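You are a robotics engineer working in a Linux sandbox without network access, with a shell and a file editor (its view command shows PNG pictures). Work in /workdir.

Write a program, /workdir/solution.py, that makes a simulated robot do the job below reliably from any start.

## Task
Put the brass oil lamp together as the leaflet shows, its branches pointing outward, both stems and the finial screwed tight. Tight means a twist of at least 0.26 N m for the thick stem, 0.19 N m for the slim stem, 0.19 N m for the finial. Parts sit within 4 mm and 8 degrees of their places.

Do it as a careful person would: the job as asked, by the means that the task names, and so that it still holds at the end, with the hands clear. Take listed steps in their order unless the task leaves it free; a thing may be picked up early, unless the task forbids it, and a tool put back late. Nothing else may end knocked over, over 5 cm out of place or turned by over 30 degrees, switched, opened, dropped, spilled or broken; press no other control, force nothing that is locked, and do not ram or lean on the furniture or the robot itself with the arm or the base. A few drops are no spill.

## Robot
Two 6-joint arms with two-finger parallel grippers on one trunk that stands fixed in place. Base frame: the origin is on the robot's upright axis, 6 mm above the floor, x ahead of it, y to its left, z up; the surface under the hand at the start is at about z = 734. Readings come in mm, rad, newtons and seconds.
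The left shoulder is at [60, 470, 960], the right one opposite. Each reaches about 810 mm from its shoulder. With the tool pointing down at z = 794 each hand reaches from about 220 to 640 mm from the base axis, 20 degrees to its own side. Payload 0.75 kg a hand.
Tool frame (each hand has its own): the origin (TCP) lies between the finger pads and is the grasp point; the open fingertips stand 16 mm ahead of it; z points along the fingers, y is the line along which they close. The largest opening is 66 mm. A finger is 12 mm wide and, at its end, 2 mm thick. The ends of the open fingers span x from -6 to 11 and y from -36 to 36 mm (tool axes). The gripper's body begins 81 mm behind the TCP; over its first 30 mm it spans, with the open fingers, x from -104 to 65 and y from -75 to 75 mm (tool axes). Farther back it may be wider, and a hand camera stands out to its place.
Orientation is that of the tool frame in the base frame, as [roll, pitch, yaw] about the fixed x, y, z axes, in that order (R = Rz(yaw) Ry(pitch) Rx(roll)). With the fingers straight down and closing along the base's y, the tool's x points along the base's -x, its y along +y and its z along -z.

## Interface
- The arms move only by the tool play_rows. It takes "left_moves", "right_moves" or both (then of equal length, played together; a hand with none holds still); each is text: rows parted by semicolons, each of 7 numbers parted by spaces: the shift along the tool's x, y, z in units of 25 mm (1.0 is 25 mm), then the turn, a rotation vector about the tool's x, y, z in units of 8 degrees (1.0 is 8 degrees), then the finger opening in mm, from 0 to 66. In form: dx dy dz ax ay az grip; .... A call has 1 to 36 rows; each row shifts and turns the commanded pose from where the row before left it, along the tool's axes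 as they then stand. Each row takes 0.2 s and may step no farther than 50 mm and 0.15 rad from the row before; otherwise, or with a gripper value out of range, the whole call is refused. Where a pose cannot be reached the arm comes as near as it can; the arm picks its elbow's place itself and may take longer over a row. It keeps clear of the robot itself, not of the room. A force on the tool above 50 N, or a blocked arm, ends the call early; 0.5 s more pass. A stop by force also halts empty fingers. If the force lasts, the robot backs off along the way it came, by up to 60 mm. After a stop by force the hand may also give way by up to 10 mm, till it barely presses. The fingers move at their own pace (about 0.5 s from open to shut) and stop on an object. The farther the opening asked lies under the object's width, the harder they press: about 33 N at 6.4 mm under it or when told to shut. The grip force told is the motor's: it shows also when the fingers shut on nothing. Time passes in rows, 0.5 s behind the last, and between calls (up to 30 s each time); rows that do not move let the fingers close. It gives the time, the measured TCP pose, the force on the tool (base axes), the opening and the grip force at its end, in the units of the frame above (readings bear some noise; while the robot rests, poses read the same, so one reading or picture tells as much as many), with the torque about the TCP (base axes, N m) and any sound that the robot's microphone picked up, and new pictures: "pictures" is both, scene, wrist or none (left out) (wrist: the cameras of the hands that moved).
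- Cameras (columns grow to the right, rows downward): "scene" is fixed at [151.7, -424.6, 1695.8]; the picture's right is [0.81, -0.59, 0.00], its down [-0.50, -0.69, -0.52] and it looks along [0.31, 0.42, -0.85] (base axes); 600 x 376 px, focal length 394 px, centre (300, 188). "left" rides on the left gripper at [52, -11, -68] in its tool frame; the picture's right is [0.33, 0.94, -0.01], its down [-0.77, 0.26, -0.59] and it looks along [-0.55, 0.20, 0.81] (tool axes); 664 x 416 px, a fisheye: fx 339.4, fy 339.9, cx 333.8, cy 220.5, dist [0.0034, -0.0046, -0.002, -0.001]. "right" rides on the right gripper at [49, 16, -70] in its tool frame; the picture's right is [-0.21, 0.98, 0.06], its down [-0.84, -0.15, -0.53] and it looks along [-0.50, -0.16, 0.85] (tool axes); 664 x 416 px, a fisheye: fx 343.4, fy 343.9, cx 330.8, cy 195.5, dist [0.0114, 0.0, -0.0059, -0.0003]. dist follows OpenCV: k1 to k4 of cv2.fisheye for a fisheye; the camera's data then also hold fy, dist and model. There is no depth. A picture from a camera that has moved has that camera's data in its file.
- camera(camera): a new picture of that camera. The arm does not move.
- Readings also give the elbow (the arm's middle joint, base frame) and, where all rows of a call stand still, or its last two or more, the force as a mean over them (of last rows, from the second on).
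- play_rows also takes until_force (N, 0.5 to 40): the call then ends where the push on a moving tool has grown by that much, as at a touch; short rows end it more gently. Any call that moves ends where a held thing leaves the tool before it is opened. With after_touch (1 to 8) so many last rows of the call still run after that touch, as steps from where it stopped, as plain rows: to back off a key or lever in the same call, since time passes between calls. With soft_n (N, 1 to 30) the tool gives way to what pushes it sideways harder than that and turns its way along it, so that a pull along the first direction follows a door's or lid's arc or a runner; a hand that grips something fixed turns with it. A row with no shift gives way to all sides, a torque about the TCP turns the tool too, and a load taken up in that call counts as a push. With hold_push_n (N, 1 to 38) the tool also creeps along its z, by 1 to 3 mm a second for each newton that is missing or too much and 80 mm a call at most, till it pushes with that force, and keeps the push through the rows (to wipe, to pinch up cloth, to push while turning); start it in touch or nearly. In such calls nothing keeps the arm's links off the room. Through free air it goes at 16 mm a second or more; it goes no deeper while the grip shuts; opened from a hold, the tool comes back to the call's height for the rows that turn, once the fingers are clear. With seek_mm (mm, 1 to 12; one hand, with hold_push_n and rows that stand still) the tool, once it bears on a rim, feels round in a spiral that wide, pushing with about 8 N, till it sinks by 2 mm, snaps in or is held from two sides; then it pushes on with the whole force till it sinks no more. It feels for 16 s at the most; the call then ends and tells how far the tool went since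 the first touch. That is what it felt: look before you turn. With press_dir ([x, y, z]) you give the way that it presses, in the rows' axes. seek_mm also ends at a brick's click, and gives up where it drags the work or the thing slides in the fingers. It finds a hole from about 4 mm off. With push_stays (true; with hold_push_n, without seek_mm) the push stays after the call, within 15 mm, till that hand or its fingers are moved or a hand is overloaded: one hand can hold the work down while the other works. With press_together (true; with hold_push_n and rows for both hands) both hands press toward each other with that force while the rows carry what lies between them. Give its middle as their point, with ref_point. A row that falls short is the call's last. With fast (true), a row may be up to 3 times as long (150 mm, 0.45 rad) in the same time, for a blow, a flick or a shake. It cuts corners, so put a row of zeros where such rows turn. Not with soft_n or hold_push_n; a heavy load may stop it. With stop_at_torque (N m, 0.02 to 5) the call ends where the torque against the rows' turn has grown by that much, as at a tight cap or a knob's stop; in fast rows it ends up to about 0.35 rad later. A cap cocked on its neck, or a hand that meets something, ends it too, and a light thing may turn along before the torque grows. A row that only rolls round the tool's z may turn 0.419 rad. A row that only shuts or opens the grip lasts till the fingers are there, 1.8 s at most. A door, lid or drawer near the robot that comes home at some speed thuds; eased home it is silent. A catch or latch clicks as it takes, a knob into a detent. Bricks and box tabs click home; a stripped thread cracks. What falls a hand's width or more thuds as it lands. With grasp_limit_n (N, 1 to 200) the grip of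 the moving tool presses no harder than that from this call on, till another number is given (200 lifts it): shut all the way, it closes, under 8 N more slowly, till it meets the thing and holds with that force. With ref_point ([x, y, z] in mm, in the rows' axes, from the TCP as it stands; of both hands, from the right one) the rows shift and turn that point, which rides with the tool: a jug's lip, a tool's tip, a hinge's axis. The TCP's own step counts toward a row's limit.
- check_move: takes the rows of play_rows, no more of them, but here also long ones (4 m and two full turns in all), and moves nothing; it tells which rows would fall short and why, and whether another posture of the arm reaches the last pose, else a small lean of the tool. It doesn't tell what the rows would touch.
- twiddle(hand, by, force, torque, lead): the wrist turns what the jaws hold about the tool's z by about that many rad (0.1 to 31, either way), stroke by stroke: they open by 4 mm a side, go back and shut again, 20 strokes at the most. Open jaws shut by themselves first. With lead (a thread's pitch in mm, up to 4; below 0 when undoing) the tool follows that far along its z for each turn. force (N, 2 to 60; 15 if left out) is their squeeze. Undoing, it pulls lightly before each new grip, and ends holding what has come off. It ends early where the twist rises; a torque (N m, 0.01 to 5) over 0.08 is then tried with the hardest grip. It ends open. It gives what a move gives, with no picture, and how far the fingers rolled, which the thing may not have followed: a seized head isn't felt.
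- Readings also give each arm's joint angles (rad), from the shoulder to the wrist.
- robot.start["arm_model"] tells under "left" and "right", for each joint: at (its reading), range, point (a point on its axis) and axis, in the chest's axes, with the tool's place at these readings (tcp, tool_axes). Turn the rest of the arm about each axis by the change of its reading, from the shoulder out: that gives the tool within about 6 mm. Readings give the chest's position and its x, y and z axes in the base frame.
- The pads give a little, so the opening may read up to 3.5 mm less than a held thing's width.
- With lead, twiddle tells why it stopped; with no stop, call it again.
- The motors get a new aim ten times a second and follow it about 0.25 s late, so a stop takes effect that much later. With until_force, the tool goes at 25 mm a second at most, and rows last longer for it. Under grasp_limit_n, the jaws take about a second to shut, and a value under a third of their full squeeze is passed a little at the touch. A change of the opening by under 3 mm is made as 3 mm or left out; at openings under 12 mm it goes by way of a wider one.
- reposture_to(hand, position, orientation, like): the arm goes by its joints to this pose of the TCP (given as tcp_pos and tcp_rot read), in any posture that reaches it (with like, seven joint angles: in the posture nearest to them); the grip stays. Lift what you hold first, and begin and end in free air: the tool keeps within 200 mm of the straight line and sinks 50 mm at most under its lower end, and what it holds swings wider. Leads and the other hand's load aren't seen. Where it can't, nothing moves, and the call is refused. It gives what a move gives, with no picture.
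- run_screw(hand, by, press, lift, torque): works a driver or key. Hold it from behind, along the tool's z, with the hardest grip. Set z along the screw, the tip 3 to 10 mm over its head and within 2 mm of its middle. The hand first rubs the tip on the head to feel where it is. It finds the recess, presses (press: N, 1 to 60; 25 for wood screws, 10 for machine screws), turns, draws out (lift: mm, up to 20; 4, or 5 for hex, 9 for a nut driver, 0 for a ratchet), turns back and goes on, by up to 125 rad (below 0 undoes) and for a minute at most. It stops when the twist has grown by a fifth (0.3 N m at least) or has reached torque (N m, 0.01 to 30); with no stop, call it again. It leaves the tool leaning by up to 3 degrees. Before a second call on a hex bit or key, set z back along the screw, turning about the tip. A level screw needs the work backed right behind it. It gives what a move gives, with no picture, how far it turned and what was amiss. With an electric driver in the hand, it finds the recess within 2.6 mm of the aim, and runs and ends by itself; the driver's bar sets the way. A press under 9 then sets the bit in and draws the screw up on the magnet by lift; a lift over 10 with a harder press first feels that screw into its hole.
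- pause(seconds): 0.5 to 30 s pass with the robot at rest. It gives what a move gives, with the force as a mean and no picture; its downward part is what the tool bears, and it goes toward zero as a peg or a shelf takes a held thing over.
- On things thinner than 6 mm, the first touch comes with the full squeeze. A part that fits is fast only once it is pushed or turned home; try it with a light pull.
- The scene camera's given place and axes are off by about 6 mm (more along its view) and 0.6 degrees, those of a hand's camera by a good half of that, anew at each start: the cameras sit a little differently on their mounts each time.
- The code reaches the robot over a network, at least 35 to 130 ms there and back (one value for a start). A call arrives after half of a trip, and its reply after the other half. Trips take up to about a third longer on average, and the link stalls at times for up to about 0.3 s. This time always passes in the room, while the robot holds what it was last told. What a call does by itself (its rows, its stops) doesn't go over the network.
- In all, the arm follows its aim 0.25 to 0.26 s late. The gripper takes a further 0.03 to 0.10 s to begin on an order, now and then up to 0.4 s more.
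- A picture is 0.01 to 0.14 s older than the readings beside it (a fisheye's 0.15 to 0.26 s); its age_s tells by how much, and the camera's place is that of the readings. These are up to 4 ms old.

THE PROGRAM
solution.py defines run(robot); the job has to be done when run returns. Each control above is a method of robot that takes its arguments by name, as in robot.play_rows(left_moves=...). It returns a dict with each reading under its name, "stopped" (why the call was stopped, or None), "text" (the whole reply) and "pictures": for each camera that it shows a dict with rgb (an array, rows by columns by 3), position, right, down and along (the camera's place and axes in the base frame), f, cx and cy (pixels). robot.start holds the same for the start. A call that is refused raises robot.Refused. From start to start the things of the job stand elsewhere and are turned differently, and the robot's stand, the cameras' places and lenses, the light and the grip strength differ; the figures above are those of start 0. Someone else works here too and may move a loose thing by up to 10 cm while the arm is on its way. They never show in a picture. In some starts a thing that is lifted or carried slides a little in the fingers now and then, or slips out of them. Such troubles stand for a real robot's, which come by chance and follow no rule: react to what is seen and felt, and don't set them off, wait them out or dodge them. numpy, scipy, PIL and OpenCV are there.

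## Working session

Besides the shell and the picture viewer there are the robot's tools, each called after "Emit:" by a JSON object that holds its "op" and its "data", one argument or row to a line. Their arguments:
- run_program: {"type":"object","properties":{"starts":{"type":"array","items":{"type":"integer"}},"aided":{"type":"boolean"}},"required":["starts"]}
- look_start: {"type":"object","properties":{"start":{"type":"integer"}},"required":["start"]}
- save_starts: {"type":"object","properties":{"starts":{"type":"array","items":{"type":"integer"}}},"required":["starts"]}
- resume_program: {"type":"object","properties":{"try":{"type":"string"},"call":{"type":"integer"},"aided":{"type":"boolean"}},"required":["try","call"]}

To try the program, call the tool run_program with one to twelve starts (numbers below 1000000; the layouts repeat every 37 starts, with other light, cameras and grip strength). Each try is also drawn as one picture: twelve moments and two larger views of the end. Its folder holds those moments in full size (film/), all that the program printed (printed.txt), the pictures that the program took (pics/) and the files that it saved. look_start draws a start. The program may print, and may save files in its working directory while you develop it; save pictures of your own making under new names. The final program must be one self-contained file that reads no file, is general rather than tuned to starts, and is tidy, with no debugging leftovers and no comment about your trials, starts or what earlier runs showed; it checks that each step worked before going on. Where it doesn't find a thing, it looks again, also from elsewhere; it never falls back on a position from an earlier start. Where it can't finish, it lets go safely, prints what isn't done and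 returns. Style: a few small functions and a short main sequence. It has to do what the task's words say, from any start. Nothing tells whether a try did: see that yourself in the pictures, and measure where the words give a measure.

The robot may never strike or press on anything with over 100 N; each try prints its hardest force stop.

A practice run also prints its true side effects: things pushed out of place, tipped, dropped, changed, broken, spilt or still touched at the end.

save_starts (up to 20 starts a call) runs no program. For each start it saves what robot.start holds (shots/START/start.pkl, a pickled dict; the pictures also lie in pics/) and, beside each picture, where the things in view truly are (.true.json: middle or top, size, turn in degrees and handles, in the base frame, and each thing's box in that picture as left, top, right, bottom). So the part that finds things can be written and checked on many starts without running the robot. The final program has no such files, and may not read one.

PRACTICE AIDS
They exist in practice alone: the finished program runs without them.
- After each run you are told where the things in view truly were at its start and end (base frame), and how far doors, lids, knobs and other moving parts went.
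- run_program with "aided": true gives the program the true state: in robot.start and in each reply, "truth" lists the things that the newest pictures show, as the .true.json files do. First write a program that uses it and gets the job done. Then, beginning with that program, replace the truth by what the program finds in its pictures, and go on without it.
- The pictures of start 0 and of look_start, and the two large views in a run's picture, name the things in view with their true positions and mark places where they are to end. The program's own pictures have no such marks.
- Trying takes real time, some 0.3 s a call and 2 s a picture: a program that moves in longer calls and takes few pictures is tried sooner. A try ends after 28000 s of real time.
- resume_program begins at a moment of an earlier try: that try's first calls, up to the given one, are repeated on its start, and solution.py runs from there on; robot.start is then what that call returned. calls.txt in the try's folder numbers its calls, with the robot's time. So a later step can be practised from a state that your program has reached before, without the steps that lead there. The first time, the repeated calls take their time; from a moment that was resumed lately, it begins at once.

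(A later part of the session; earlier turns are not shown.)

```bash
cd /workdir && cat src/g_world.py src/h_motion.py
```

```text
# ---------------------------------------------------------------- what stands around

# Boxes on the boards: x, y and half the size along x, y, and the height of the top.
BLOCKS = [(x, *rest) for x in (-105, -35, 35, 105) for rest in ((-100, 11, 11, 40), (-46, 8, 5, 25))]
PEGS = [(-105, y, 2.5, 2.5, 21) for y in (-90, 0, 90)]
PLATFORM = np.array([175, 900, 833])


def box_distance(points, half):
    beyond = np.abs(points) - half
    return norm(np.maximum(beyond, 0)) + np.minimum(beyond.max(-1), 0)


def map_distance(region):
    return np.float32(5 * (ndimage.distance_transform_edt(~region) - ndimage.distance_transform_edt(region)))


def on_map(layer, points):
    return sample(layer, (points[..., 1] - MAP_Y[0]) / 5, (points[..., 0] - MAP_X[0]) / 5)


def darkness(views, spots):
    """How much darker the views show spots than what lies right around them."""
    points = spots[:, None] + 7.5 * np.array([0 * X, X, Y, -X, -Y])
    found = []
    for view in views:
        pixels = view.project(points)
        light = at(view.rgb[..., 0].astype(np.float32), pixels)[at(view.open, pixels).all(1)] + 5
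        found.extend(np.log(light[:, 1:].mean(1) / light[:, 0]) if norm(view.eye - spots.mean(0)) < 400 else [])
    return np.median(found)


class World:
    """The arms, the table, the boards with their blocks and pegs, and the parts that no hand holds."""

    def __init__(self, arms, bench, views):
        self.arms, self.height, self.scale, self.boards = arms, *bench[:2], board_poses(bench)
        self.shapes = {name: Shape(name, self.scale) for name in SOLIDS}
        self.parts, self.lamp, self.lost, self.hints = [], [], [], np.zeros((0, 3))
        self.chance, self.doubt, self.site = np.random.default_rng(0), 0, None
        self.place_boxes(views)
        self.map_table(views)

    def place_boxes(self, views):
        ways = [board @ turn(2, yaw) for board in self.boards for yaw in (0, np.pi)]
        spots = lambda boxes, z: self.scale * np.array([(x, y, z) for x, y, *_ in boxes])
        blocked = np.argmax([darkness(views, apply(T, spots(BLOCKS[::2], 40))) for T in ways])
        pegged = max(ways[:2] if blocked > 1 else ways[2:], key=lambda T: darkness(views, apply(T, spots(PEGS, 15))))
        self.boxes = [(T @ shift(self.scale * np.array([x, y, 0])), self.scale * np.array(half))
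                      for T, boxes in ((ways[blocked], BLOCKS), (pegged, PEGS)) for x, y, *half in boxes + [(0, 0, *BOARD)]]

    def map_table(self, views):
        """Maps the distance to where the bare table ends, and to the leaflet and the cloths that lie at its back."""
        cells = grid(MAP_X, MAP_Y, [self.height + 1]).reshape(len(MAP_X), -1, 3)
        green = from_above(views, 'table', self.height) > 0.4 * from_above(views, 'open', self.height)
        wide = map_distance(map_distance(green | (self.ground_distance(cells) < 0)) > 36) < 38
        outskirts = (np.abs(cells[..., 0] - 480) > 315) | (np.abs(cells[..., 1]) > 710)
        beyond = ndimage.binary_propagation(wide & outskirts, mask=wide)
        self.inland, self.foreign = map_distance(beyond), map_distance(beyond & (cells[..., 0] > 480))

    def missing(self):
        known = [part.name for part in self.parts + [arm.held for arm in self.arms if arm.held]]
        return [shape for shape in self.shapes.values() for _ in range(shape.count - known.count(shape.name))]

    def loose(self, name=None):
        return [part for part in self.parts if part not in self.lamp and name in (None, part.name)]

    def other(self, arm):
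        return self.arms[arm is self.arms[0]]

    def nearest(self, point):
        return min(self.arms, key=lambda arm: norm(arm.shoulder - point))

    @property
    def builder(self):
        return self.nearest(self.lamp[0].middle)

    def ground_distance(self, points):
        gaps = points[..., 2] - self.height
        low = gaps < 110
        points, least = points[low], gaps[low]
        for T, half in self.boxes:
            near = np.abs(points[:, 1] - T[1, 3]) < norm(half[:2]) + 70
            least[near] = np.minimum(least[near], box_distance(apply(inv(T), points[near]), half))
        gaps[low] = least
        return gaps

    def distance(self, points, ignore=()):
        """The distance to anything but the arms. What stands behind and between the boards is tall and leans back."""
        height = points[..., 2] - self.height
        top = np.where(np.abs(points[..., 1] - self.boards[:, 1, 3].mean()) < 410, 270, 35)
        gaps = np.minimum.reduce([self.ground_distance(points), box_distance(points, PLATFORM),
                                  np.maximum(on_map(self.foreign, points) + 0.25 * height, height - top)])
        for part in set(self.parts) - set(ignore):
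            near = norm(points - part.middle) < part.shape.radius + 70
            gaps[near] = np.minimum(gaps[near], part.distance(points[near]))
        return gaps

    def has_room(self, part):
        points = apply(part.pose, part.shape.body[:100])
        gaps = [self.ground_distance(points)] + [other.distance(points) for other in self.parts if other is not part]
        return np.mean(np.min(gaps, 0) < -1) < 0.2

    def screen(self, view):
        """Classifies a view, taking it that a part may lie behind the blocks or the other hand."""
        mask, other = np.ones_like(view.open), self.other(view.arm)
        for piece in *finger_pieces(other.width), *PALM_BOXES:
            view.cover(mask, apply(other.tool, piece.reshape(-1, 3)))
        mask = cv2.erode(mask, np.ones((7, 7), np.uint8))
        for T, half in self.boxes[:len(BLOCKS)]:
            view.cover(mask, apply(T, grid([-half[0], half[0]], [-half[1], half[1]], [14, half[2]])))
        view.classify(mask)
# ---------------------------------------------------------------- moving clear of things

UPPER_ARM = np.array([(0, 0, 0, 90)] + [(0, 0, z, 46) for z in range(100, 300, 60)])
FOREARM = np.array([(0, 0, 0, 52)] + [(0, 0, z, 30) for z in range(60, 261, 40)])
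JOINT_LEVERS = np.array([500, 450, 300, 150, 150, 60])


def arm_balls(arm, q, width):
    """The arm's balls, its fingers' last: (..., ball, 4)."""
    frames = arm.frames(q)
    palm = np.vstack([[*apply(arm.mount, -10 * Z), 17], PALM])
    return np.concatenate([move_balls(frames[1], UPPER_ARM), move_balls(frames[2], FOREARM),
                           move_balls(frames[5], palm), move_balls(frames[5], finger_balls(width))], -2)


def laden_balls(arm, q):
    balls = arm_balls(arm, q, arm.width)
    if arm.held:
        return np.concatenate([balls, move_balls(arm.forward(q) @ arm.held.pose, arm.held.shape.balls)], -2)
    return balls


def gaps_around(world, balls, others):
    """Each of an arm's balls' distance to the world and to other balls; below 0 where the hand meets its own arm."""
    limbs, palm = np.split(balls, len(UPPER_ARM) + len(FOREARM) + np.array([0, len(PALM) - 1]), -2)[:2]
    limbs, palm = limbs[..., None, :], palm[..., None, :, :]
    folded = (norm((limbs - palm)[..., :3]) < (limbs + palm)[..., 3] + 3).any((-1, -2))
    gaps = np.minimum(world.distance(balls[..., :3]), ball_distance(balls[..., :3], others)) - balls[..., 3]
    return np.where(folded[..., None], -20, gaps)


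def clearance(world, arm, q, aloof=0):
    """The room around the arm and its load; to be near the table counts as tight."""
    other, balls = world.other(arm), laden_balls(arm, q)
    gaps = gaps_around(world, balls, laden_balls(other, other.q) + [0, 0, 0, aloof])
    return np.minimum(gaps, (balls[..., 2] - balls[..., 3] - world.height) / 3).min(-1)


def way_is_free(world, arm, corners, room):
    path = np.vstack([np.linspace(a, b, int(np.abs(b - a) @ JOINT_LEVERS / 25) + 2) for a, b in zip(corners, corners[1:])])
    gaps, gone = clearance(world, arm, path), np.r_[0, np.cumsum(np.abs(np.diff(path, axis=0)) @ JOINT_LEVERS)]
    needed = np.minimum(gaps[0] + room * gone / 300, gaps[-1] + room * (gone[-1] - gone) / 300) - 2
    return (gaps > np.minimum(needed, room)).all()


def route(world, arm, goal):
    """Joint poses through which the arm gets to a goal without touching anything, or None."""
    ends, chance = np.array([arm.goal, goal]), np.random.default_rng(0)
    for k in range(300):
        detour = ends - [0, min(0.07 * k, 0.45), 0, 0, 0, 0]
        if k > 6:
            detour = detour + chance.random((2, 6)) * (detour[::-1] - detour) + chance.normal(0, 0.15 + k % 100 / 200, (2, 6))
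        corners = [*np.clip(detour, JOINT_LOW, JOINT_HIGH)[:2 * k], goal]
        if way_is_free(world, arm, [arm.goal, *corners], 25 - k / 20):
            return corners


def travel(world, arm, goal):
    corners = None if np.isnan(goal).any() else route(world, arm, goal)
    if corners is None:
        raise Trouble('there is no free way')
    arm.go(*corners)


def park(world, arm):
    if np.abs(arm.q - PARK).max() > 0.15:
        travel(world, arm, PARK)


def stand_off(world, arm, T, way, least=20):
    """The nearest pose on a line from T at which the hand has room."""
    poses = shift(np.arange(0, 160, 10)[:, None] * way) @ T
    q = arm.inverse(poses)
    count = max(1, np.cumprod(in_range(q, 0.015)).sum())
    room = np.minimum(clearance(world, arm, np.nan_to_num(q[:count])), 15) + np.minimum(np.arange(count) * 10, least)
    return poses[room.argmax()]


def retreat(world, arm, way):
    arm.slide(stand_off(world, arm, arm.forward(arm.goal), way), 10)


def snap(world, arm):
    view = arm.picture()
    world.screen(view)
    keep_view(world, view)  # DEV
    return view


def hindrance(world, arm, eyes, points, focus):
    """For each eye, the share of the points that it sees through or against anything but the parts in focus."""
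    rays, other = unit(points - eyes[:, None]), world.other(arm)
    along = np.linspace(points, eyes[:, None], 16)[1:]
    hidden = np.minimum(ball_distance(along, arm_balls(other, other.q, other.width)), world.ground_distance(along)).min(0) < 0
    for part in set(world.parts) - set(focus):
        hidden |= part.passing(eyes[:, None], rays) < 0
    return hidden.mean(1)


def look(world, arm, points, focus=(), taken=(), slopes=(45, 60, 80), distances=(160, 210, 280)):
    """A view of some points from a side that the views taken so far lack."""
    middle = points.mean(0)
    bearing, slope, distance = grid(circle(18), np.radians(slopes), distances).T
    sights = turn(2, bearing) @ turn(1, slope + np.pi / 2)
    eyes = middle - distance[:, None] * sights[:, :3, 2]
    costs = distance / 100 + 4 * hindrance(world, arm, eyes, points, focus)
    costs = costs + sum(4 * (sights[:, :3, 2] @ unit(middle - view.eye)) ** 4 for view in taken)
    rolls = turn(2, circle(16)) @ turn(0, -0.28)
    cameras = (shift(eyes) @ sights)[:, None] @ rolls
    framed = at(arm.lens.opening(arm.mount, OPEN), arm.lens.project(apply(inv(cameras), points))).mean(-1)
    q = arm.inverse(cameras @ inv(arm.mount))
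    costs = (costs[:, None] - 5 * framed + np.abs(q - arm.q) @ JOINT_LEVERS / 700)[in_range(q)]
    q = q[in_range(q)][np.argsort(costs)[:600]]
    for goal in q[clearance(world, arm, q, 20) > 18][:40:4]:
        corners = route(world, arm, goal)
        if corners:
            arm.go(*corners)
            return snap(world, arm)
    raise Trouble('there is no place to look from')


def look_around(world, arm, points, count, focus=(), taken=(), **options):
    views = list(taken)
    for _ in range(count):
        views.append(look(world, arm, points, focus, views, **options))
    return views
```

```bash
cd /workdir && cat src/j_watch.py src/k_hands.py
```

```text
# ---------------------------------------------------------------- keeping track of the parts

# Joint poses from which a hand's camera sees its half of the table from many sides.
SURVEY = np.array([
    (0.4, -0.1, 2.2, 0.1, 1.1, 0.0), (0.6, -0.3, 2.3, -0.3, 0.9, 0.8), (0.9, 0.8, 0.7, 0.2, 1.7, 1.0),
    (1.0, 0.9, 0.7, -0.5, 1.2, 2.7), (-0.4, 0.6, 1.2, 0.7, 1.3, 2.4), (-0.1, 0.8, 0.9, 0.7, 1.8, 1.7),
    (0.1, 0.7, 1.1, 0.9, 1.8, 0.3), (-0.5, 0.6, 1.1, 0.2, 1.7, -2.7), (0.3, 0.8, 1.0, -0.7, 1.8, -1.9),
    (0.6, 0.8, 0.9, -0.9, 1.6, -2.7), (0.8, 0.6, 1.0, -0.4, 1.1, -2.5), (0.5, 0.5, 1.4, 0.0, 0.7, -2.2),
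    (0.4, 0.0, 2.1, 0.3, 0.9, -1.5), (-0.1, -0.1, 2.2, -0.5, 0.6, -1.5)])
IN_HAND = np.array([3, 1.5, 3, 0.03, 0.1, 0.04])
ON_TABLE = np.array([5, 5, 2, 0.006, 0.006, 0.15])
ON_SEAT = np.array([0.5, 0.5, 1, 0.02, 0.02, 0.06])
SEEN = 0.45


def survey(robot):
    """Looks over the table with both hands, calibrates the arms on it and finds the parts."""
    arms, views = [Arm(name, robot) for name in ('left', 'right')], []
    for arm in arms:
        arm.go(PARK)
    for arm in arms:
        for q in SURVEY:
            arm.go(q)
            views.append(arm.picture())
        arm.go(PARK)
        arm.lens.learn_colours(views[-len(SURVEY):])
    for view in views:
        view.classify()
    bench, matched = calibrate(arms, views)
    debug('bench', bench, matched)  # DEV
    if matched < 0.2:
        raise Trouble('the boards were not found')
    for view in views:
        view.place()
    world = World(arms, bench, views)
    for view in views:
        world.screen(view)
        keep_view(world, view)  # DEV
    recognise(world, views, [200, -720], [800, 720])
    return world


def skin_of(*parts):
    return np.vstack([apply(part.pose, part.shape.balls[:12, :3]) for part in parts])


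def forget_gone(world, views):
    """Drops the loose parts that the views show not to be in their place."""
    for part in world.loose():
        near = [view for view in views if view.share(part) > 0.7 and norm(view.eye - part.middle) < 300]
        if len(near) > 1 and likeness(part, near, world.parts) < 0.2 and refit(part, near, world.parts) < 0.35:
            debug('  gone', part)  # DEV
            world.parts.remove(part)


def comb(world, spot):
    """Looks at a spot from all sides and brings the world up to date around it."""
    arm = world.nearest(spot)
    park(world, world.other(arm))
    points = [*spot[:2], world.height + 30] + apply(turn(2, circle(8)), 40 * X)
    views = look_around(world, arm, points, 6, world.loose(), distances=(210, 280))
    forget_gone(world, views)
    recognise(world, views, spot[:2] - 170, spot[:2] + 170)


def search(world, name):
    """Looks for missing parts where one was lost and where stray brass showed, and for a needed one all over the table."""
    hints, world.hints = world.hints, world.hints[:0]
    while len(hints) and len(world.lost) < 5:
        world.lost.insert(0, hints[::4][(cdist(hints[::4], hints) < 30).sum(1).argmax()])
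        hints = hints[norm(hints - world.lost[0]) > 110]
    while world.lost and world.missing():
        comb(world, world.lost.pop())
    world.lost = []
    for spot in grid([380, 580], [0, -230, 230, -460, 460], [world.height]):
        if not world.loose(name):
            comb(world, spot)
    if not world.loose(name):
        raise Trouble(f'no {name} is to be seen')


def confirm(world, part, views):
    """Fits a loose part to close views, and forgets it if they don't all show it."""
    score = refit(part, views, world.parts)
    if part.name == 'branch':
        twin = Part(part.shape, part.pose @ shift(world.scale * np.array([73, 0, 5])) @ turn(1, np.pi))
        twin_score = refit(twin, views, set(world.parts) - {part})
        score, part.pose = (twin_score, twin.pose) if twin_score > score else (score, part.pose)
    elif part.pose[2, 2] > 0.997:
        part.pose = frame(part.middle, Z, part.pose[:3, 1]) @ shift(-part.shape.middle)
    debug('  confirm', part, round(score, 2), round(likeness(part, views[-1:], world.parts), 2))  # DEV
    if score < SEEN or likeness(part, views[-1:], world.parts) < -0.1:
        world.parts.remove(part)
        world.lost.append(part.middle)
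        raise Trouble(f'the {part.name} is not where it was')


def examine(world, arm, part):
    views = look_around(world, arm, skin_of(part), 2, [part])
    confirm(world, part, views)
    return views


def spot_lamp(world, views, reach=20):
    """Shifts and turns the lamp to where the views show the most brass on it."""
    points = np.vstack([apply(part.pose, part.shape.skin[:40] - part.shape.normals[:40]) for part in world.lamp])
    steps, axis = grid(*[np.arange(-reach, reach + 1, 5)] * 2, [0], np.arange(-1.4, 0.17, 0.05)), shift(world.lamp[0].middle)
    moves = shift(steps[:, :3]) @ axis @ turn(2, steps[:, 3]) @ inv(axis)
    move = moves[sum(at(view.marks, view.project(apply(moves, points))).sum(1) for view in views).argmax()]
    for part in world.lamp:
        part.pose = move @ part.pose


def watch(world, arm, seat, part, count, taken=()):
    """Views from the side of a seat on the lamp and of the part that is meant for it."""
    points = np.vstack([skin_of(part), apply(seat.pose, grid([-6, 6], [-6, 6], [-8, 15]))])
    return look_around(world, arm, points, count, [seat.carrier, part], taken, slopes=(10, 22, 34), distances=(170, 215, 280))


def measure(world, views, rattling=(), *bodies):
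    """Fits the lamp to views, and with it those of its parts that have play, and further bodies."""
    foot = world.lamp[0]
    level = frame(foot.pose[:3, 3], Z, foot.pose[:3, 1]) @ inv(foot.pose)
    for part in world.lamp:
        part.pose = level @ part.pose
    settle([(world.lamp, foot.pose, ON_TABLE), *bodies], views, blurs=(4, 3, 2.4, 1.8, 1.3), most=60)
    own = [([part], part.pose, ON_SEAT) for part in rattling if part.shape.symmetry < ROUND]
    rest = [part for part in world.lamp if all(part not in parts for parts, *_ in own)]
    settle([(rest, foot.pose, ON_TABLE), *own, *bodies], views, blurs=(1.8, 1.3, 1, 0.7, 0.5, 0.5))
# ---------------------------------------------------------------- taking and leaving parts


def come_to(world, arm, T, way, least):
    travel(world, arm, arm.inverse(stand_off(world, arm, T, way, least)))


def let_go(world, arm, opening):
    """Opens the hand, which leaves its part to the world, and draws it back."""
    part = arm.held and arm.carried()
    arm.held, arm.goal, arm.lean = None, arm.q, np.zeros(6)
    arm.follow([arm.goal], free=False)
    arm.jaws(opening)
    world.parts += [part] if part else []
    retreat(world, arm, -arm.tool[:3, 2])
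    arm.grip = OPEN
    return part


def close_on(world, arm, part, grasp):
    T, arm.grip = part.pose @ grasp.pose, grasp.opening
    arm.slide(T @ shift(-28 * Z), 8)
    arm.creep(T, 10 * Z, 4)
    arm.jaws(0)
    debug('  seize', arm.name, part, 'width', arm.width, round(grasp.width, 1), 'tool z', T[:3, 2], 'at', grasp.pose[:3, 3].round())  # DEV
    if not -3.5 < arm.width - grasp.width < 4.5:
        let_go(world, arm, grasp.opening)
        raise Trouble(f'the fingers missed the {part.name}')


def seize(world, arm, part, grasp, views):
    """Closes a hand on a part, after a last look that it is still there."""
    T = part.pose @ grasp.pose
    come_to(world, arm, T, -T[:3, 2], 60)
    confirm(world, part, [*views, snap(world, arm)])
    close_on(world, arm, part, grasp)
    world.parts.remove(part)
    held = inv(arm.tool) @ part.pose
    arm.held = Part(part.shape, shift(-(held @ grasp.pose)[1, 3] * Y) @ held)
    arm.grasp = grasp.copy()
    arm.grasp.width = arm.width


def pick(world, arm, part, grasp, views):
    park(world, world.other(arm))
    seize(world, arm, part, grasp, views if views[0].arm is arm else examine(world, arm, part))
    retreat(world, arm, Z)


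def set_down(world, arm):
    """Lowers the held part till it rests in a free place."""
    park(world, world.other(arm))
    rest = best_rest(world, arm, arm.carried(), hold(arm), 2)[2]
    if rest is None:
        raise Trouble(f'there is no place for the {arm.held.name}')
    come_to(world, arm, rest @ inv(arm.held.pose), Z, 30)
    part = arm.carried()
    settle([([part], arm.tool, IN_HAND / 2)], [snap(world, arm)])
    debug('  in hand', to_twist(inv(arm.tool) @ part.pose @ inv(arm.held.pose)))  # DEV
    arm.held.pose = inv(arm.tool) @ part.pose
    T = rest @ inv(arm.held.pose)
    arm.slide(shift(12 * Z) @ T, 8)
    arm.sink((arm.tool - T)[2, 3] + 1, 1)
    debug('  set down', (arm.tool - T)[:3, 3])  # DEV
    let_go(world, arm, arm.grasp.opening)


def hand_over(world, giver, meeting, grasp):
    taker = world.other(giver)
    travel(world, giver, giver.inverse(meeting))
    part = giver.carried()
    world.parts.append(part)
    try:
        seize(world, taker, part, grasp, examine(world, taker, part))
    finally:
        world.parts = [other for other in world.parts if other is not part]
    giver.held = None
    let_go(world, giver, giver.grasp.opening)
    park(world, giver)
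    return taker


def ways_to_take(world, part, squeeze_by):
    return {arm: found for arm in world.arms if len(found := pick_options(world, arm, part, squeeze_by))}


def in_the_way(world, wanted):
    """The loose parts that keep the hands from their best grasps on the wanted ones."""
    bare = copy.copy(world)
    for part in wanted:
        bare.parts = [*world.lamp, part]
        for arm, options in ways_to_take(bare, part, 3).items():
            balls = arm_balls(arm, arm.inverse(part.pose @ options[0].pose), options[0].opening)
            yield from (other for other in world.loose() if other is not part and (other.distance(balls[:, :3]) < balls[:, 3] + 8).any())


def fetch(world, name):
    """Picks up such a part, or else one that lies in its way, and tells the arm."""
    search(world, name)
    wanted = world.loose(name)
    for parts, squeeze_by in (wanted, 0), (wanted, 3), (in_the_way(world, wanted), 3), (wanted, 6):
        ranked = [(min(found[0].cost for found in options.values()), part)
                  for part in parts if (options := ways_to_take(world, part, squeeze_by))]
        for _, part in sorted(ranked, key=lambda pair: pair[0]):
            arm = world.nearest(part.middle)
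            park(world, world.other(arm))
            views = examine(world, arm, part)
            if plan := plan_pick(world, part, ways_to_take(world, part, squeeze_by), part.name == name):
                pick(world, plan[0], part, plan[1], views)
                return plan[0]
    raise Trouble(f'the {name} cannot be grasped')
```

```bash
cd /workdir && cat src/l_lamp.py
```

```text
# ---------------------------------------------------------------- building the lamp


def place_foot(world):
    """Slides the foot, which is too heavy to lift, to where both arms can work on it."""
    search(world, 'foot')
    foot = world.loose('foot')[0]
    world.site = lamp_spot(world, foot) if world.site is None else world.site
    arm = world.nearest(world.site + (foot.middle - world.site) / 2)
    park(world, world.other(arm))
    views = examine(world, arm, foot)
    way = (world.site - foot.middle) * [1, 1, 0]
    if norm(way) < 14 + 4 * world.doubt:
        return world.lamp.append(foot)
    options = grasps(foot.shape).ravel()
    ends = np.array([foot.pose, shift(way) @ foot.pose])[:, None] @ options.pose
    costs = access(world, arm, ends, options.opening, 2).sum(0) + np.nan_to_num(np.ptp(arm.inverse(ends), axis=0)).sum(-1)
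    options = best_first(options, costs - 2 * np.abs(ends[0, :, :3, 1] @ unit(way)))
    if not len(options):
        raise Trouble('the foot cannot be grasped')
    seize(world, arm, foot, options[0], views)
    held, arm.held = arm.held, None
    arm.slide(shift(way + 10 * unit(way)) @ arm.forward(arm.goal), 8, free=False)
    arm.held = held
    let_go(world, arm, OPEN)


def seated(seat, part):
    """The pose on a seat that is nearest to a part's own."""
    local = inv(seat.pose) @ part.pose
    return seat.pose @ turn(2, np.arctan2(local[1, 0] - local[0, 1], local[0, 0] + local[1, 1]) * (part.shape.symmetry > 1))


def sight(world, arm, seat, views):
    """Measures the held part against its seat: the tool's pose that brings it home, and how far it is off."""
    views = [*views, snap(world, arm)]
    part = arm.carried()
    measure(world, views, [seat.carrier], ([part], arm.tool, IN_HAND))
    debug('  in hand', to_twist(inv(arm.tool) @ part.pose @ inv(arm.held.pose)), 'off', to_twist(inv(seated(seat, part)) @ part.pose)[:5], 'like %.2f' % likeness(part, views, world.parts), 'lamp', world.lamp[0].pose[:3, 3])  # DEV
    arm.held.pose = inv(arm.tool) @ part.pose
    keep_fit(world, views)  # DEV
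    return seated(seat, part) @ inv(arm.held.pose), (part.pose - seat.pose)[:3, 3]


def insert(world, arm):
    """Brings the held part onto a free seat while the other hand's camera watches from the side."""
    helper, shape = world.other(arm), arm.held.shape
    seats, tools, costs = seat_options(world, arm, shape, hold(arm), 2)
    best = np.unravel_index(costs.argmin(), costs.shape)
    seat, home = seats[best[0]], tools[best]
    come_to(world, arm, shift((seat.depth + 20) * Z) @ home, Z, 20)
    for attempt in range(4):
        arm.slide(shift((seat.depth + 18) * Z) @ home, 8)
        views = watch(world, helper, seat, arm.carried(), 2)
        home, _ = sight(world, arm, seat, views)
        if np.isinf(seat_access(world, arm, shape, home[None], arm.width + 4, 3)):
            raise Trouble(f'the {shape.name} has shifted in the hand')
        home = shift(world.chance.normal(0, 0.4 * attempt, 3) * [1, 1, 0]) @ home
        arm.slide(shift((seat.depth + 12) * Z) @ home, 3)
        arm.creep(shift((seat.depth - 1) * Z) @ home, apply(arm.held.pose, shape.skin[:, 2].min() * Z))
        arm.sink(seat.depth, 3)
        debug('  sunk', (arm.tool - home)[:3, 3])  # DEV
        home, off = sight(world, arm, seat, [snap(world, helper)])
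        if shape.name not in TIGHT and 2 < off[2] < seat.depth - 5:
            arm.sink(off[2], 9)
            home, off = sight(world, arm, seat, [snap(world, helper)])
        if norm(off[:2]) < 3.5 and off[2] < (seat.depth - 2.5 if shape.name in TIGHT else 2.5):
            return seat
        arm.slide(shift((seat.depth + 28 - off[2]) * Z) @ arm.tool, 8)
    raise Trouble(f'the {shape.name} does not go onto its seat')


def tighten(arm, needed, idle):
    """Turns on, pressing the lamp onto the table so that it stays behind, till the torque is reached."""
    for push in 8, 18, 30:
        arm.twist(0.15, push + arm.held.shape.weight)
        torque = np.mean([arm.twist(0.02, push + arm.held.shape.weight) for _ in range(4)]) - idle
        debug('  tighten', push, round(torque, 2), round(idle, 2))  # DEV
        if torque < 0.1 or torque > needed + 0.13:
            break
    return torque


def screw(world, arm):
    """Screws the held part down in strokes until it is tight."""
    part, torques = arm.held, [0.1] * 3
    for _ in range(12):
        places = []
        while arm.roll < ROLL_RANGE - 0.5:
            torques.append(arm.twist(0.6, part.shape.weight + 3))
            places.append(arm.tool[:3, 3])
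            if torques[-1] > np.median(torques) + 0.13 and arm.roll < ROLL_RANGE - 0.5:
                if tighten(arm, TIGHT[part.name], np.median(torques)) > TIGHT[part.name]:
                    return
        debug('  stroke', np.array(torques[-len(places):]), np.mean(places, 0), np.ptp(places, axis=0), arm.width)  # DEV
        arm.held, arm.goal, arm.lean = None, arm.q, np.zeros(6)
        arm.follow([arm.goal], free=False)
        arm.jaws(OPEN)
        arm.slide(frame(np.mean(places, 0) + 12 * Z, -Z, arm.tool[:3, 1]))
        arm.twist(-ROLL_RANGE - arm.roll, free=True)
        arm.creep(frame(np.mean(places, 0), -Z, arm.tool[:3, 1]), step=3)
        arm.jaws(0)
        if abs(arm.width - arm.grasp.width) > 3:
            raise Trouble(f'the {part.name} has left its stud')
        arm.held = part
    raise Trouble(f'the {part.name} does not get tight')


def accept(world, helper, seat, part):
    """Counts a part that was let go to the lamp, if views show it on its seat."""
    part.pose = seated(seat, part)
    world.lamp.append(part)
    views = watch(world, helper, seat, part, 2)
    if part.name in TIGHT:
        spot_lamp(world, views)
    world.lamp.remove(part)
    measure(world, views, [seat.carrier], ([part], part.pose, ANYWHERE / 2))
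    off, score = to_twist(inv(seated(seat, part)) @ part.pose), likeness(part, views, world.parts)
    debug('  accept', part.name, off, round(score, 2), 'lamp', world.lamp[0].pose[:3, 3])  # DEV
    keep_fit(world, views)  # DEV
    if score < 0.1 or norm(off[:3]) > 3.5 or norm(off[3:5]) > 0.14:
        raise Trouble(f'the {part.name} does not sit on its seat')
    world.lamp.append(part)
    if part.name != 'branch':
        part.pose = seated(seat, part)


def turn_lamp(world):
    """Turns the lamp by its slim stem if a socket points straight away from the arm, whose wrist can't turn so far."""
    arm, hub, stem = world.builder, *world.lamp[3:5]
    away = (hub.middle - arm.shoulder) @ hub.pose[:3, :2]
    angle = (np.pi / 4 - np.arctan2(away[1], away[0])) % (np.pi / 2)
    if abs(angle - np.pi / 4) < 0.42:
        park(world, world.other(arm))
        options = grasps(stem.shape)[:, grasps(stem.shape).cost[0].argmin()]
        grasp = options[np.abs(arm.inverse(stem.pose @ options.pose)[:, 5]).argmin()]
        come_to(world, arm, stem.pose @ grasp.pose, Z, 60)
        close_on(world, arm, stem, grasp)
        arm.twist(angle)
        let_go(world, arm, OPEN)
        views = watch(world, world.other(arm), free_seats(world, 'branch')[0], hub, 2)
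        spot_lamp(world, views)
        measure(world, views)
        debug('  turned', round(angle, 2), np.arctan2(*((hub.middle - arm.shoulder) @ hub.pose[:3, :2])[::-1]) % (np.pi / 2))  # DEV


def can_seat(world, arm, name):
    return arm.held.name == name and len(seatable(world, arm, arm.held.shape, hold(arm), 2))


def mount(world, name):
    """Takes a part to its seat or, if it can't get there as it is held, to a better place."""
    if name == 'branch':
        turn_lamp(world)
    arm = fetch(world, name)
    for _ in range(2):
        if arm.held.name == name and not can_seat(world, arm, name) and (plan := plan_handover(world, arm, arm.held.shape, hold(arm))):
            arm = hand_over(world, arm, *plan[1:])
    if not can_seat(world, arm, name):
        return set_down(world, arm)
    seat = insert(world, arm)
    if name in TIGHT:
        park(world, world.other(arm))
        screw(world, arm)
    accept(world, world.other(arm), seat, let_go(world, arm, arm.grasp.opening))


def free_hands(world):
    """After a trouble, sets down what the hands still hold and notes where they lost something."""
    for arm in sorted(world.arms, key=lambda arm: bool(arm.held)):
        if arm.held and arm.width < arm.grasp.width - 3:
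            world.lost.append(arm.tool[:3, 3])
            arm.held = None
        if arm.held:
            retreat(world, arm, Z)
            set_down(world, arm)
        elif arm.grip < OPEN:
            let_go(world, arm, min(arm.width + 12, OPEN))


def add_to_lamp(world, name):
    count = len(world.lamp)
    for attempt in range(10):
        world.doubt = attempt // 2
        checkpoint(world, name)  # DEV
        try:
            free_hands(world)
            place_foot(world) if name == 'foot' else mount(world, name)
        except Trouble as trouble:
            print(f'{name}: {trouble}; trying again')
            on_trouble(world)  # DEV
        if len(world.lamp) > count:
            return
    raise Trouble(f'the {name} could not be put in its place')


LEAFLET = ['foot', 'drip dish', 'thick stem', 'hub', 'slim stem', *['branch'] * 4, *['cup'] * 4, 'spouted dish', 'finial']


def run(robot):
    world = survey(robot)
    try:
        for name in LEAFLET:
            add_to_lamp(world, name)
    except Trouble as trouble:
        print(f'Stopped, as {trouble}. Not done:', ', '.join(LEAFLET[len(world.lamp):]))
    free_hands(world)
    for arm in world.arms:
        park(world, arm)
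```

```bash
cd /workdir && cat src/i_plan.py
```

```text
# ---------------------------------------------------------------- choosing grasps and places

# Where a round part is gripped, by preference: height, radius, and how far ahead of the TCP that lies.
GRIPS = {'foot': [(50, 3.6, 4)], 'drip dish': [(13, 13, 10)], 'spouted dish': [(13.5, 13, 10)], 'hub': [(15, 28.2, 6)],
         'thick stem': [(30, 17.3, 6), (27, 17.3, 12)], 'slim stem': [(50, 12.4, 6), (50, 12.4, 12), (18, 7.5, 10)],
         'finial': [(10, 12.4, 9.5), (12, 12.4, 12), (5, 12.4, 12)], 'cup': [(25, 21.5, 7), (24, 21.5, 12)]}
# The part that carries each part, the seats on it, and how far the part sinks onto them.
SEATS = {'drip dish': ('foot', [shift(33.7 * Z)], 27), 'thick stem': ('foot', [shift(50.8 * Z)], 9),
         'hub': ('thick stem', [shift(57 * Z)], 31), 'slim stem': ('thick stem', [shift(79.7 * Z)], 9),
         'branch': ('hub', turn(2, circle(4)) @ shift([SOCKET_RADIUS, 0, 23.5]), 23),
         'cup': ('branch', [shift([PIN_REACH, 0, 9.8])], 10),
         'spouted dish': ('slim stem', [shift(72.5 * Z)], 26), 'finial': ('slim stem', [shift(90 * Z)], 9)}
TIGHT = {'thick stem': 0.26, 'slim stem': 0.19, 'finial': 0.19}
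ROLL_RANGE = 2.4

# The tool's pose in a part's frame, the part's width there, the opening to come with and how awkward that is.
GRASP = np.dtype([('pose', float, (4, 4)), ('width', float), ('opening', float), ('cost', float)])


class Seat(collections.namedtuple('Seat', 'carrier local depth')):
    @property
    def pose(self):
        return self.carrier.pose @ self.local


def free_seats(world, name):
    carrier, places, depth = SEATS[name]
    seats = [Seat(part, pose(T[:3, :3], world.scale * T[:3, 3]), world.scale * depth)
             for part in world.lamp if part.name == carrier for T in places]
    return [seat for seat in seats if all(norm((part.pose - seat.pose)[:3, 3]) > 14 for part in world.lamp if part.name == name)]


def branch_grips(scale):
    """Grips on a branch's flat faces and on its narrow ones: pose, width, depth and cost."""
    places = [(point, normal, 7.3, 11) for point, normal in zip(BRANCH_LINE[2:9], BRANCH_NORMALS[2:9])]
    for (x, z), (nx, nz), thickness, breadth in places + [((23.5, 15), (0.4, 0.9), 7.3, 11), ((0, -11), (1, 0), 7.3, 8)]:
        point = scale * np.array([x, 0, z])
        for flip in -1, 1:
            for angle in circle(24):
                yield frame(point, -Z, flip * Y) @ turn(1, angle), thickness, 7 if z > 0 else 11.5, z < 0
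            for side, lean in grid([-1, 1], np.radians([0, -20, 20, -40, 40])):
                yield frame(point, side * Y, [flip * nx, 0, flip * nz]) @ turn(1, lean), breadth, 11.5, abs(lean)


@functools.cache
def grasps(shape):
    """All grasps of a shape: (spin, grasp)."""
    if shape.name == 'branch':
        grips = list(branch_grips(shape.scale))
    else:
        grips = [(shift(shape.scale * height * Z) @ turn(1, np.pi + lean), 2 * radius, depth, abs(lean) + 2 * rank)
                 for rank, (height, radius, depth) in enumerate(GRIPS[shape.name]) for lean in circle(36) - np.pi]
    poses, widths, depths, costs = (np.array(column * 2) for column in zip(*grips))
    spare, aside = np.repeat([18, 10], len(grips)), 0 if shape.name in TIGHT else 2
    spins = turn(2, circle(shape.symmetry if shape.symmetry < 5 else ROUND))
    table = np.recarray((len(spins), len(poses)), GRASP)
    table.pose, table.width = spins[:, None] @ poses @ shift(-aside * X - depths[:, None] * Z), shape.scale * widths
    table.opening, table.cost = np.minimum(table.width + spare, OPEN), costs + 6 / spare
    balls = move_balls(table.pose[0], finger_balls(table.width[0]))
    return table[:, (shape.distance(balls[..., :3]) > balls[..., 3] - 2).all(1)]


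def hold(arm):
    """The grasp that an arm has on its part, as its only option."""
    return np.rec.array([(inv(arm.held.pose), arm.grasp.width, arm.grasp.opening, 0)], GRASP)


def best_first(options, costs):
    """The grasps that remain possible with further costs."""
    options = options.copy()
    options.cost += costs
    return options[np.argsort(options.cost)[:np.isfinite(options.cost).sum()]]


def strain(q):
    return np.exp(-np.minimum(q - JOINT_LOW, JOINT_HIGH - q) / 0.12).sum(-1)


def access(world, arm, tools, openings, squeeze_by=0):
    """The cost of reaching each pose along the open fingers and of leaving it upward; infinite where that can't be."""
    ways = [tools @ shift(-back * Z) for back in (0, 12, 30, 60)] + [shift(up * Z) @ tools for up in (25, 55)]
    q, other = arm.inverse(np.array(ways)), world.other(arm)
    fine = (in_range(q, squeeze_by / 100 - 0.02) & (np.abs(q - q[0]).max(-1) < 0.9)).all(0)
    costs = np.where(fine, strain(q).max(0), np.inf)
    others = laden_balls(other, other.q) if other.held else arm_balls(other, PARK, OPEN)
    for step in q:
        fine = np.isfinite(costs)
        gaps = gaps_around(world, arm_balls(arm, step[fine], np.broadcast_to(openings, fine.shape)[fine]), others)
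        costs[fine] += np.where(gaps.min(-1) > 1 - squeeze_by, 0.15 * np.exp(-gaps / 3).sum(-1), np.inf)
    return costs


def pick_options(world, arm, part, squeeze_by):
    """The grasps by which an arm can take a part, each at its best spin."""
    table = grasps(part.shape)
    costs = access(world, arm, part.pose @ table.pose, table.opening, squeeze_by) + world.doubt * world.chance.random(table.shape)
    return best_first(table[costs.argmin(0), range(table.shape[1])], costs.min(0))


def seat_access(world, arm, shape, tools, openings, squeeze_by):
    costs = access(world, arm, tools, openings, squeeze_by) + 3 * (1 + tools[..., 2, 2])
    if shape.name in TIGHT:
        roll = np.nan_to_num(arm.inverse(tools)[..., 5]) * arm.signs[5]
        return np.where(tools[..., 2, 2] < -0.997, costs + 3 * np.abs(roll + ROLL_RANGE), np.inf)
    return costs


def seat_options(world, arm, shape, options, squeeze_by, pivot=0):
    """The free seats, the tool's poses (seat, spin, grasp) that put a held part on them, and their costs."""
    seats = free_seats(world, shape.name)
    spins = turn(2, circle(1 if shape.symmetry == 1 else ROUND))
    tools = np.array([seat.pose for seat in seats])[:, None, None] @ spins[:, None] @ options.pose @ turn(1, pivot)
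    return seats, tools, seat_access(world, arm, shape, tools, options.opening, squeeze_by) + norm(options.pose[:, :2, 3]) / 15


def seatable(world, arm, shape, options, squeeze_by=0):
    """The grasps from which a part can be seated, the rather if it may also pivot between the pads."""
    options = best_first(options, seat_options(world, arm, shape, options, squeeze_by)[2].min((0, 1)))
    risks = [np.isinf(seat_options(world, arm, shape, options, 0, pivot)[2]).all((0, 1)) for pivot in (-0.17, 0.17)]
    return best_first(options, 2 * np.sum(risks, 0))


def hand_gaps(giver, given, taker, options):
    """How near two hands on one part come to each other, on their ways to it and from it too, for each option of the taker."""
    def swept(arm, grasp):
        palm = move_balls(inv(arm.tool), arm_balls(arm, arm.q, 0))[len(UPPER_ARM) + len(FOREARM):-2 * len(FINGER)]
        return np.concatenate([move_balls(grasp.pose @ shift(-back * Z), balls) for back, width in
                               ((0, grasp.width), (0, grasp.opening), (35, grasp.opening)) for balls in (palm, finger_balls(width))], -2)
    balls = swept(taker, options)
    return (ball_distance(balls[..., :3], swept(giver, given)) - 1.3 * balls[..., 3]).min(-1)


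def beside(giver, given, taker, options):
    """The taker's options that leave room for the giver's hand."""
    gaps = hand_gaps(giver, given, taker, options)
    return best_first(options, np.where(gaps > 3, 20 / gaps, np.inf))


def ease(world, arm, tools):
    """The cost of holding a hand out in each pose; infinite where it has too little room or can't draw back."""
    q = arm.inverse(tools[:, None] @ shift([0 * Z, -60 * Z]))
    fine = in_range(q, -0.05).all(1) & (np.ptp(q, axis=1).max(1) < 0.9)
    for chunk in np.array_split(np.flatnonzero(fine), fine.sum() // 1000 + 1):
        balls = arm_balls(arm, q[chunk], OPEN)
        fine[chunk] = (world.distance(balls[..., :3]) - balls[..., 3] > 25).all((1, 2))
    return np.where(fine, strain(q).mean(1), np.inf)


def offers(world, giver):
    """Poses of a tool, low over the table, in which it can hold a part out to the other hand, and their costs."""
    spots = grid(np.arange(330, 640, 75), np.arange(-240, 241, 80), world.height + np.array([110, 170, 260]))
    spots = spots[(world.distance(spots) > 80) & (on_map(world.inland, spots) > 90)]
    bearing, slope, roll = grid(circle(12), np.radians([80, 100, 120, 140, 160]), circle(18)).T
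    tools = (shift(spots)[:, None] @ turn(2, bearing) @ turn(1, slope) @ turn(2, roll)).reshape(-1, 4, 4)
    costs = ease(world, giver, tools) + (tools[:, 2, 3] - world.height) / 100
    return tools[np.isfinite(costs)], costs[np.isfinite(costs)]


def plan_handover(world, giver, shape, options):
    """The grasp from which a part can be passed on toward its seat, the tool's pose for that and the other hand's grasp."""
    if giver is world.builder and shape.name != 'branch':
        return None
    taker, table, (tools, tool_costs) = world.other(giver), grasps(shape), offers(world, giver)
    finals = np.tile(seatable(world, taker, shape, table[0])[:60], (len(table), 1))
    finals.pose = turn(2, circle(len(table)))[:, None] @ finals.pose
    back = seatable(world, giver, shape, table[0])[:giver is world.builder]
    for wanted in finals.ravel(), *(beside(giver, last, taker, table[0])[:120] for last in back):
        pairs = [(given.cost + taken.cost, given, taken) for given in options[:60] for taken in beside(giver, given, taker, wanted)[:60]]
        pairs, found = sorted(pairs, key=lambda pair: pair[0]), []
        for cost, given, taken in pairs[:20] + pairs[20::len(pairs) // 150 + 1]:
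            costs = tool_costs + ease(world, taker, tools @ (inv(given.pose) @ taken.pose)) if len(found) < 6 else np.inf
            if np.isfinite(costs).any():
                found.append((cost + costs.min(), (given, tools[costs.argmin()], taken)))
        if found:
            return cheapest(found)


def attitudes(shape, options):
    """The ways to set a part down from each grasp, lowest point at height 0, and their costs; the last ones let it topple."""
    if shape.name == 'branch':
        turns = [(turn(1, 0.13), 0), (turn(0, np.pi / 2), 0), (turn(0, -np.pi / 2), 0)]
    else:
        tilts = [(np.radians(tilt), 20) for tilt in shape.tilts[1:]] + [(0.2, 2)] * (shape.name == 'finial')
        turns = [(pose(), 0)] + [(turn(1, side * tilt), cost) for tilt, cost in tilts for side in (-1, 1)]
    turns = [(T @ turn(2, np.arctan2(*options.pose[:, :2, 1].T) * (shape.symmetry > 1)), cost) for T, cost in turns]
    for T, cost in turns + [(turn(0, np.pi + lean) @ inv(options.pose), 60) for lean in (-0.7, 0.7, 0)]:
        yield shift(-np.c_[apply(T, shape.middle)[:, :2], apply(T, shape.skin)[..., 2].min(1)]) @ T, cost


def free_spots(world, arm, part):
    """Level spots with room for a part, handy for an arm and for the one nearest to the lamp, with their costs."""
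    spots = grid(np.arange(270, 700, 30), np.arange(-660, 661, 30), world.height + world.scale * np.array([0, BOARD[2]]))
    reach = norm((part.shape.skin - part.shape.middle)[:, :2]).max() + 12
    level = np.abs(world.ground_distance(spots[:, None] + apply(turn(2, circle(16)), reach * X))).max(1) < 0.5
    things = [(other.middle, other.shape.radius + 50 * (other in world.lamp)) for other in world.parts if other is not part]
    things += [(T[:3, 3], norm(half[:2])) for T, half in world.boxes if half[0] < 50]
    room = np.min([norm((spots - middle)[:, :2]) - radius for middle, radius in things], 0) - reach
    fine = level & (room > 0) & (on_map(world.inland, spots) > reach + 50)
    spots = spots[fine]
    own, builder = (norm((spots - either.shoulder)[:, :2]) for either in (arm, world.builder))
    awkward = np.maximum(np.abs(builder - 420) - 110, 0) + np.maximum(own - 620, 0)
    costs = awkward / 20 + 30 / (room[fine] + 10) + norm(spots - part.middle) / 300 + world.doubt * world.chance.random(len(spots))
    return [(spots[k], costs[k]) for k in np.argsort(costs)[:80]]


def best_rest(world, arm, part, options, squeeze_by=0):
    """The least cost of setting a part down, with the grasp and the part's pose for it."""
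    best, spots = (np.inf, None, None), free_spots(world, arm, part)
    for attitude, extra in attitudes(part.shape, options):
        for spot, spot_cost in spots:
            if options.cost.min() + extra + spot_cost + 2 < best[0]:
                rests = (shift(spot) @ turn(2, circle(16)))[:, None] @ attitude
                facing = rests[..., :2, 2] @ unit((spot - arm.shoulder)[:2]) * (extra > 10)
                total = access(world, arm, rests @ options.pose, options.opening, squeeze_by)
                total += options.cost + extra + spot_cost + 3 * facing + world.doubt * world.chance.random(total.shape)
                yaw, k = np.unravel_index(total.argmin(), total.shape)
                best = min(best, (total.min(), options[k], rests[yaw, k]), key=lambda found: found[0])
    return best


def plan_pick(world, part, options, wanted):
    """The arm and grasp that take a part straight to its seat, else to the other hand, else to a better place; or None."""
    direct = [(found[0].cost, (arm, found[0])) for arm in options
              if wanted and len(found := seatable(world, arm, part.shape, options[arm]))]
    if direct:
        return cheapest(direct)
    for arm in sorted(options, key=lambda arm: options[arm][0].cost):
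        if plan := wanted and plan_handover(world, arm, part.shape, options[arm]):
            return arm, plan[0]
    rests = {arm: best_rest(world, arm, part, options[arm][:12]) for arm in options}
    return cheapest([(np.inf, None)] + [(cost, (arm, grasp)) for arm, (cost, grasp, _) in rests.items()])


def lamp_spot(world, foot):
    """Where the foot should stand: one arm can screw there, the other is near, and it can slide there."""
    spots = grid(np.arange(290, 600, 8), np.arange(-260, 261, 8), [world.height + 6])
    ring = apply(turn(2, circle(24)), (foot.shape.radius + 4) * X)
    way = np.linspace([*foot.middle[:2], world.height + 6], spots, 7)[1:, :, None] + ring
    near, far = np.sort([norm((spots - arm.shoulder)[:, :2]) for arm in world.arms], 0)
    crowding = sum(np.maximum(170 - norm(spots - part.middle), 0) for part in world.loose() if part is not foot)
    across = sum(spots[:, 1] * part.middle[1] < 0 for part in world.loose() if part.name in TIGHT)
    costs = (np.maximum(near - 505, 0) / 2 + far / 30 + crowding / 40 + 2.5 * across + norm(spots - foot.middle) / 200
             + (6 - world.distance(way, [foot])).max(2).sum(0) / 3 + np.maximum(foot.shape.radius + 15 - on_map(world.inland, spots), 0))
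    return spots[costs.argmin()]
```

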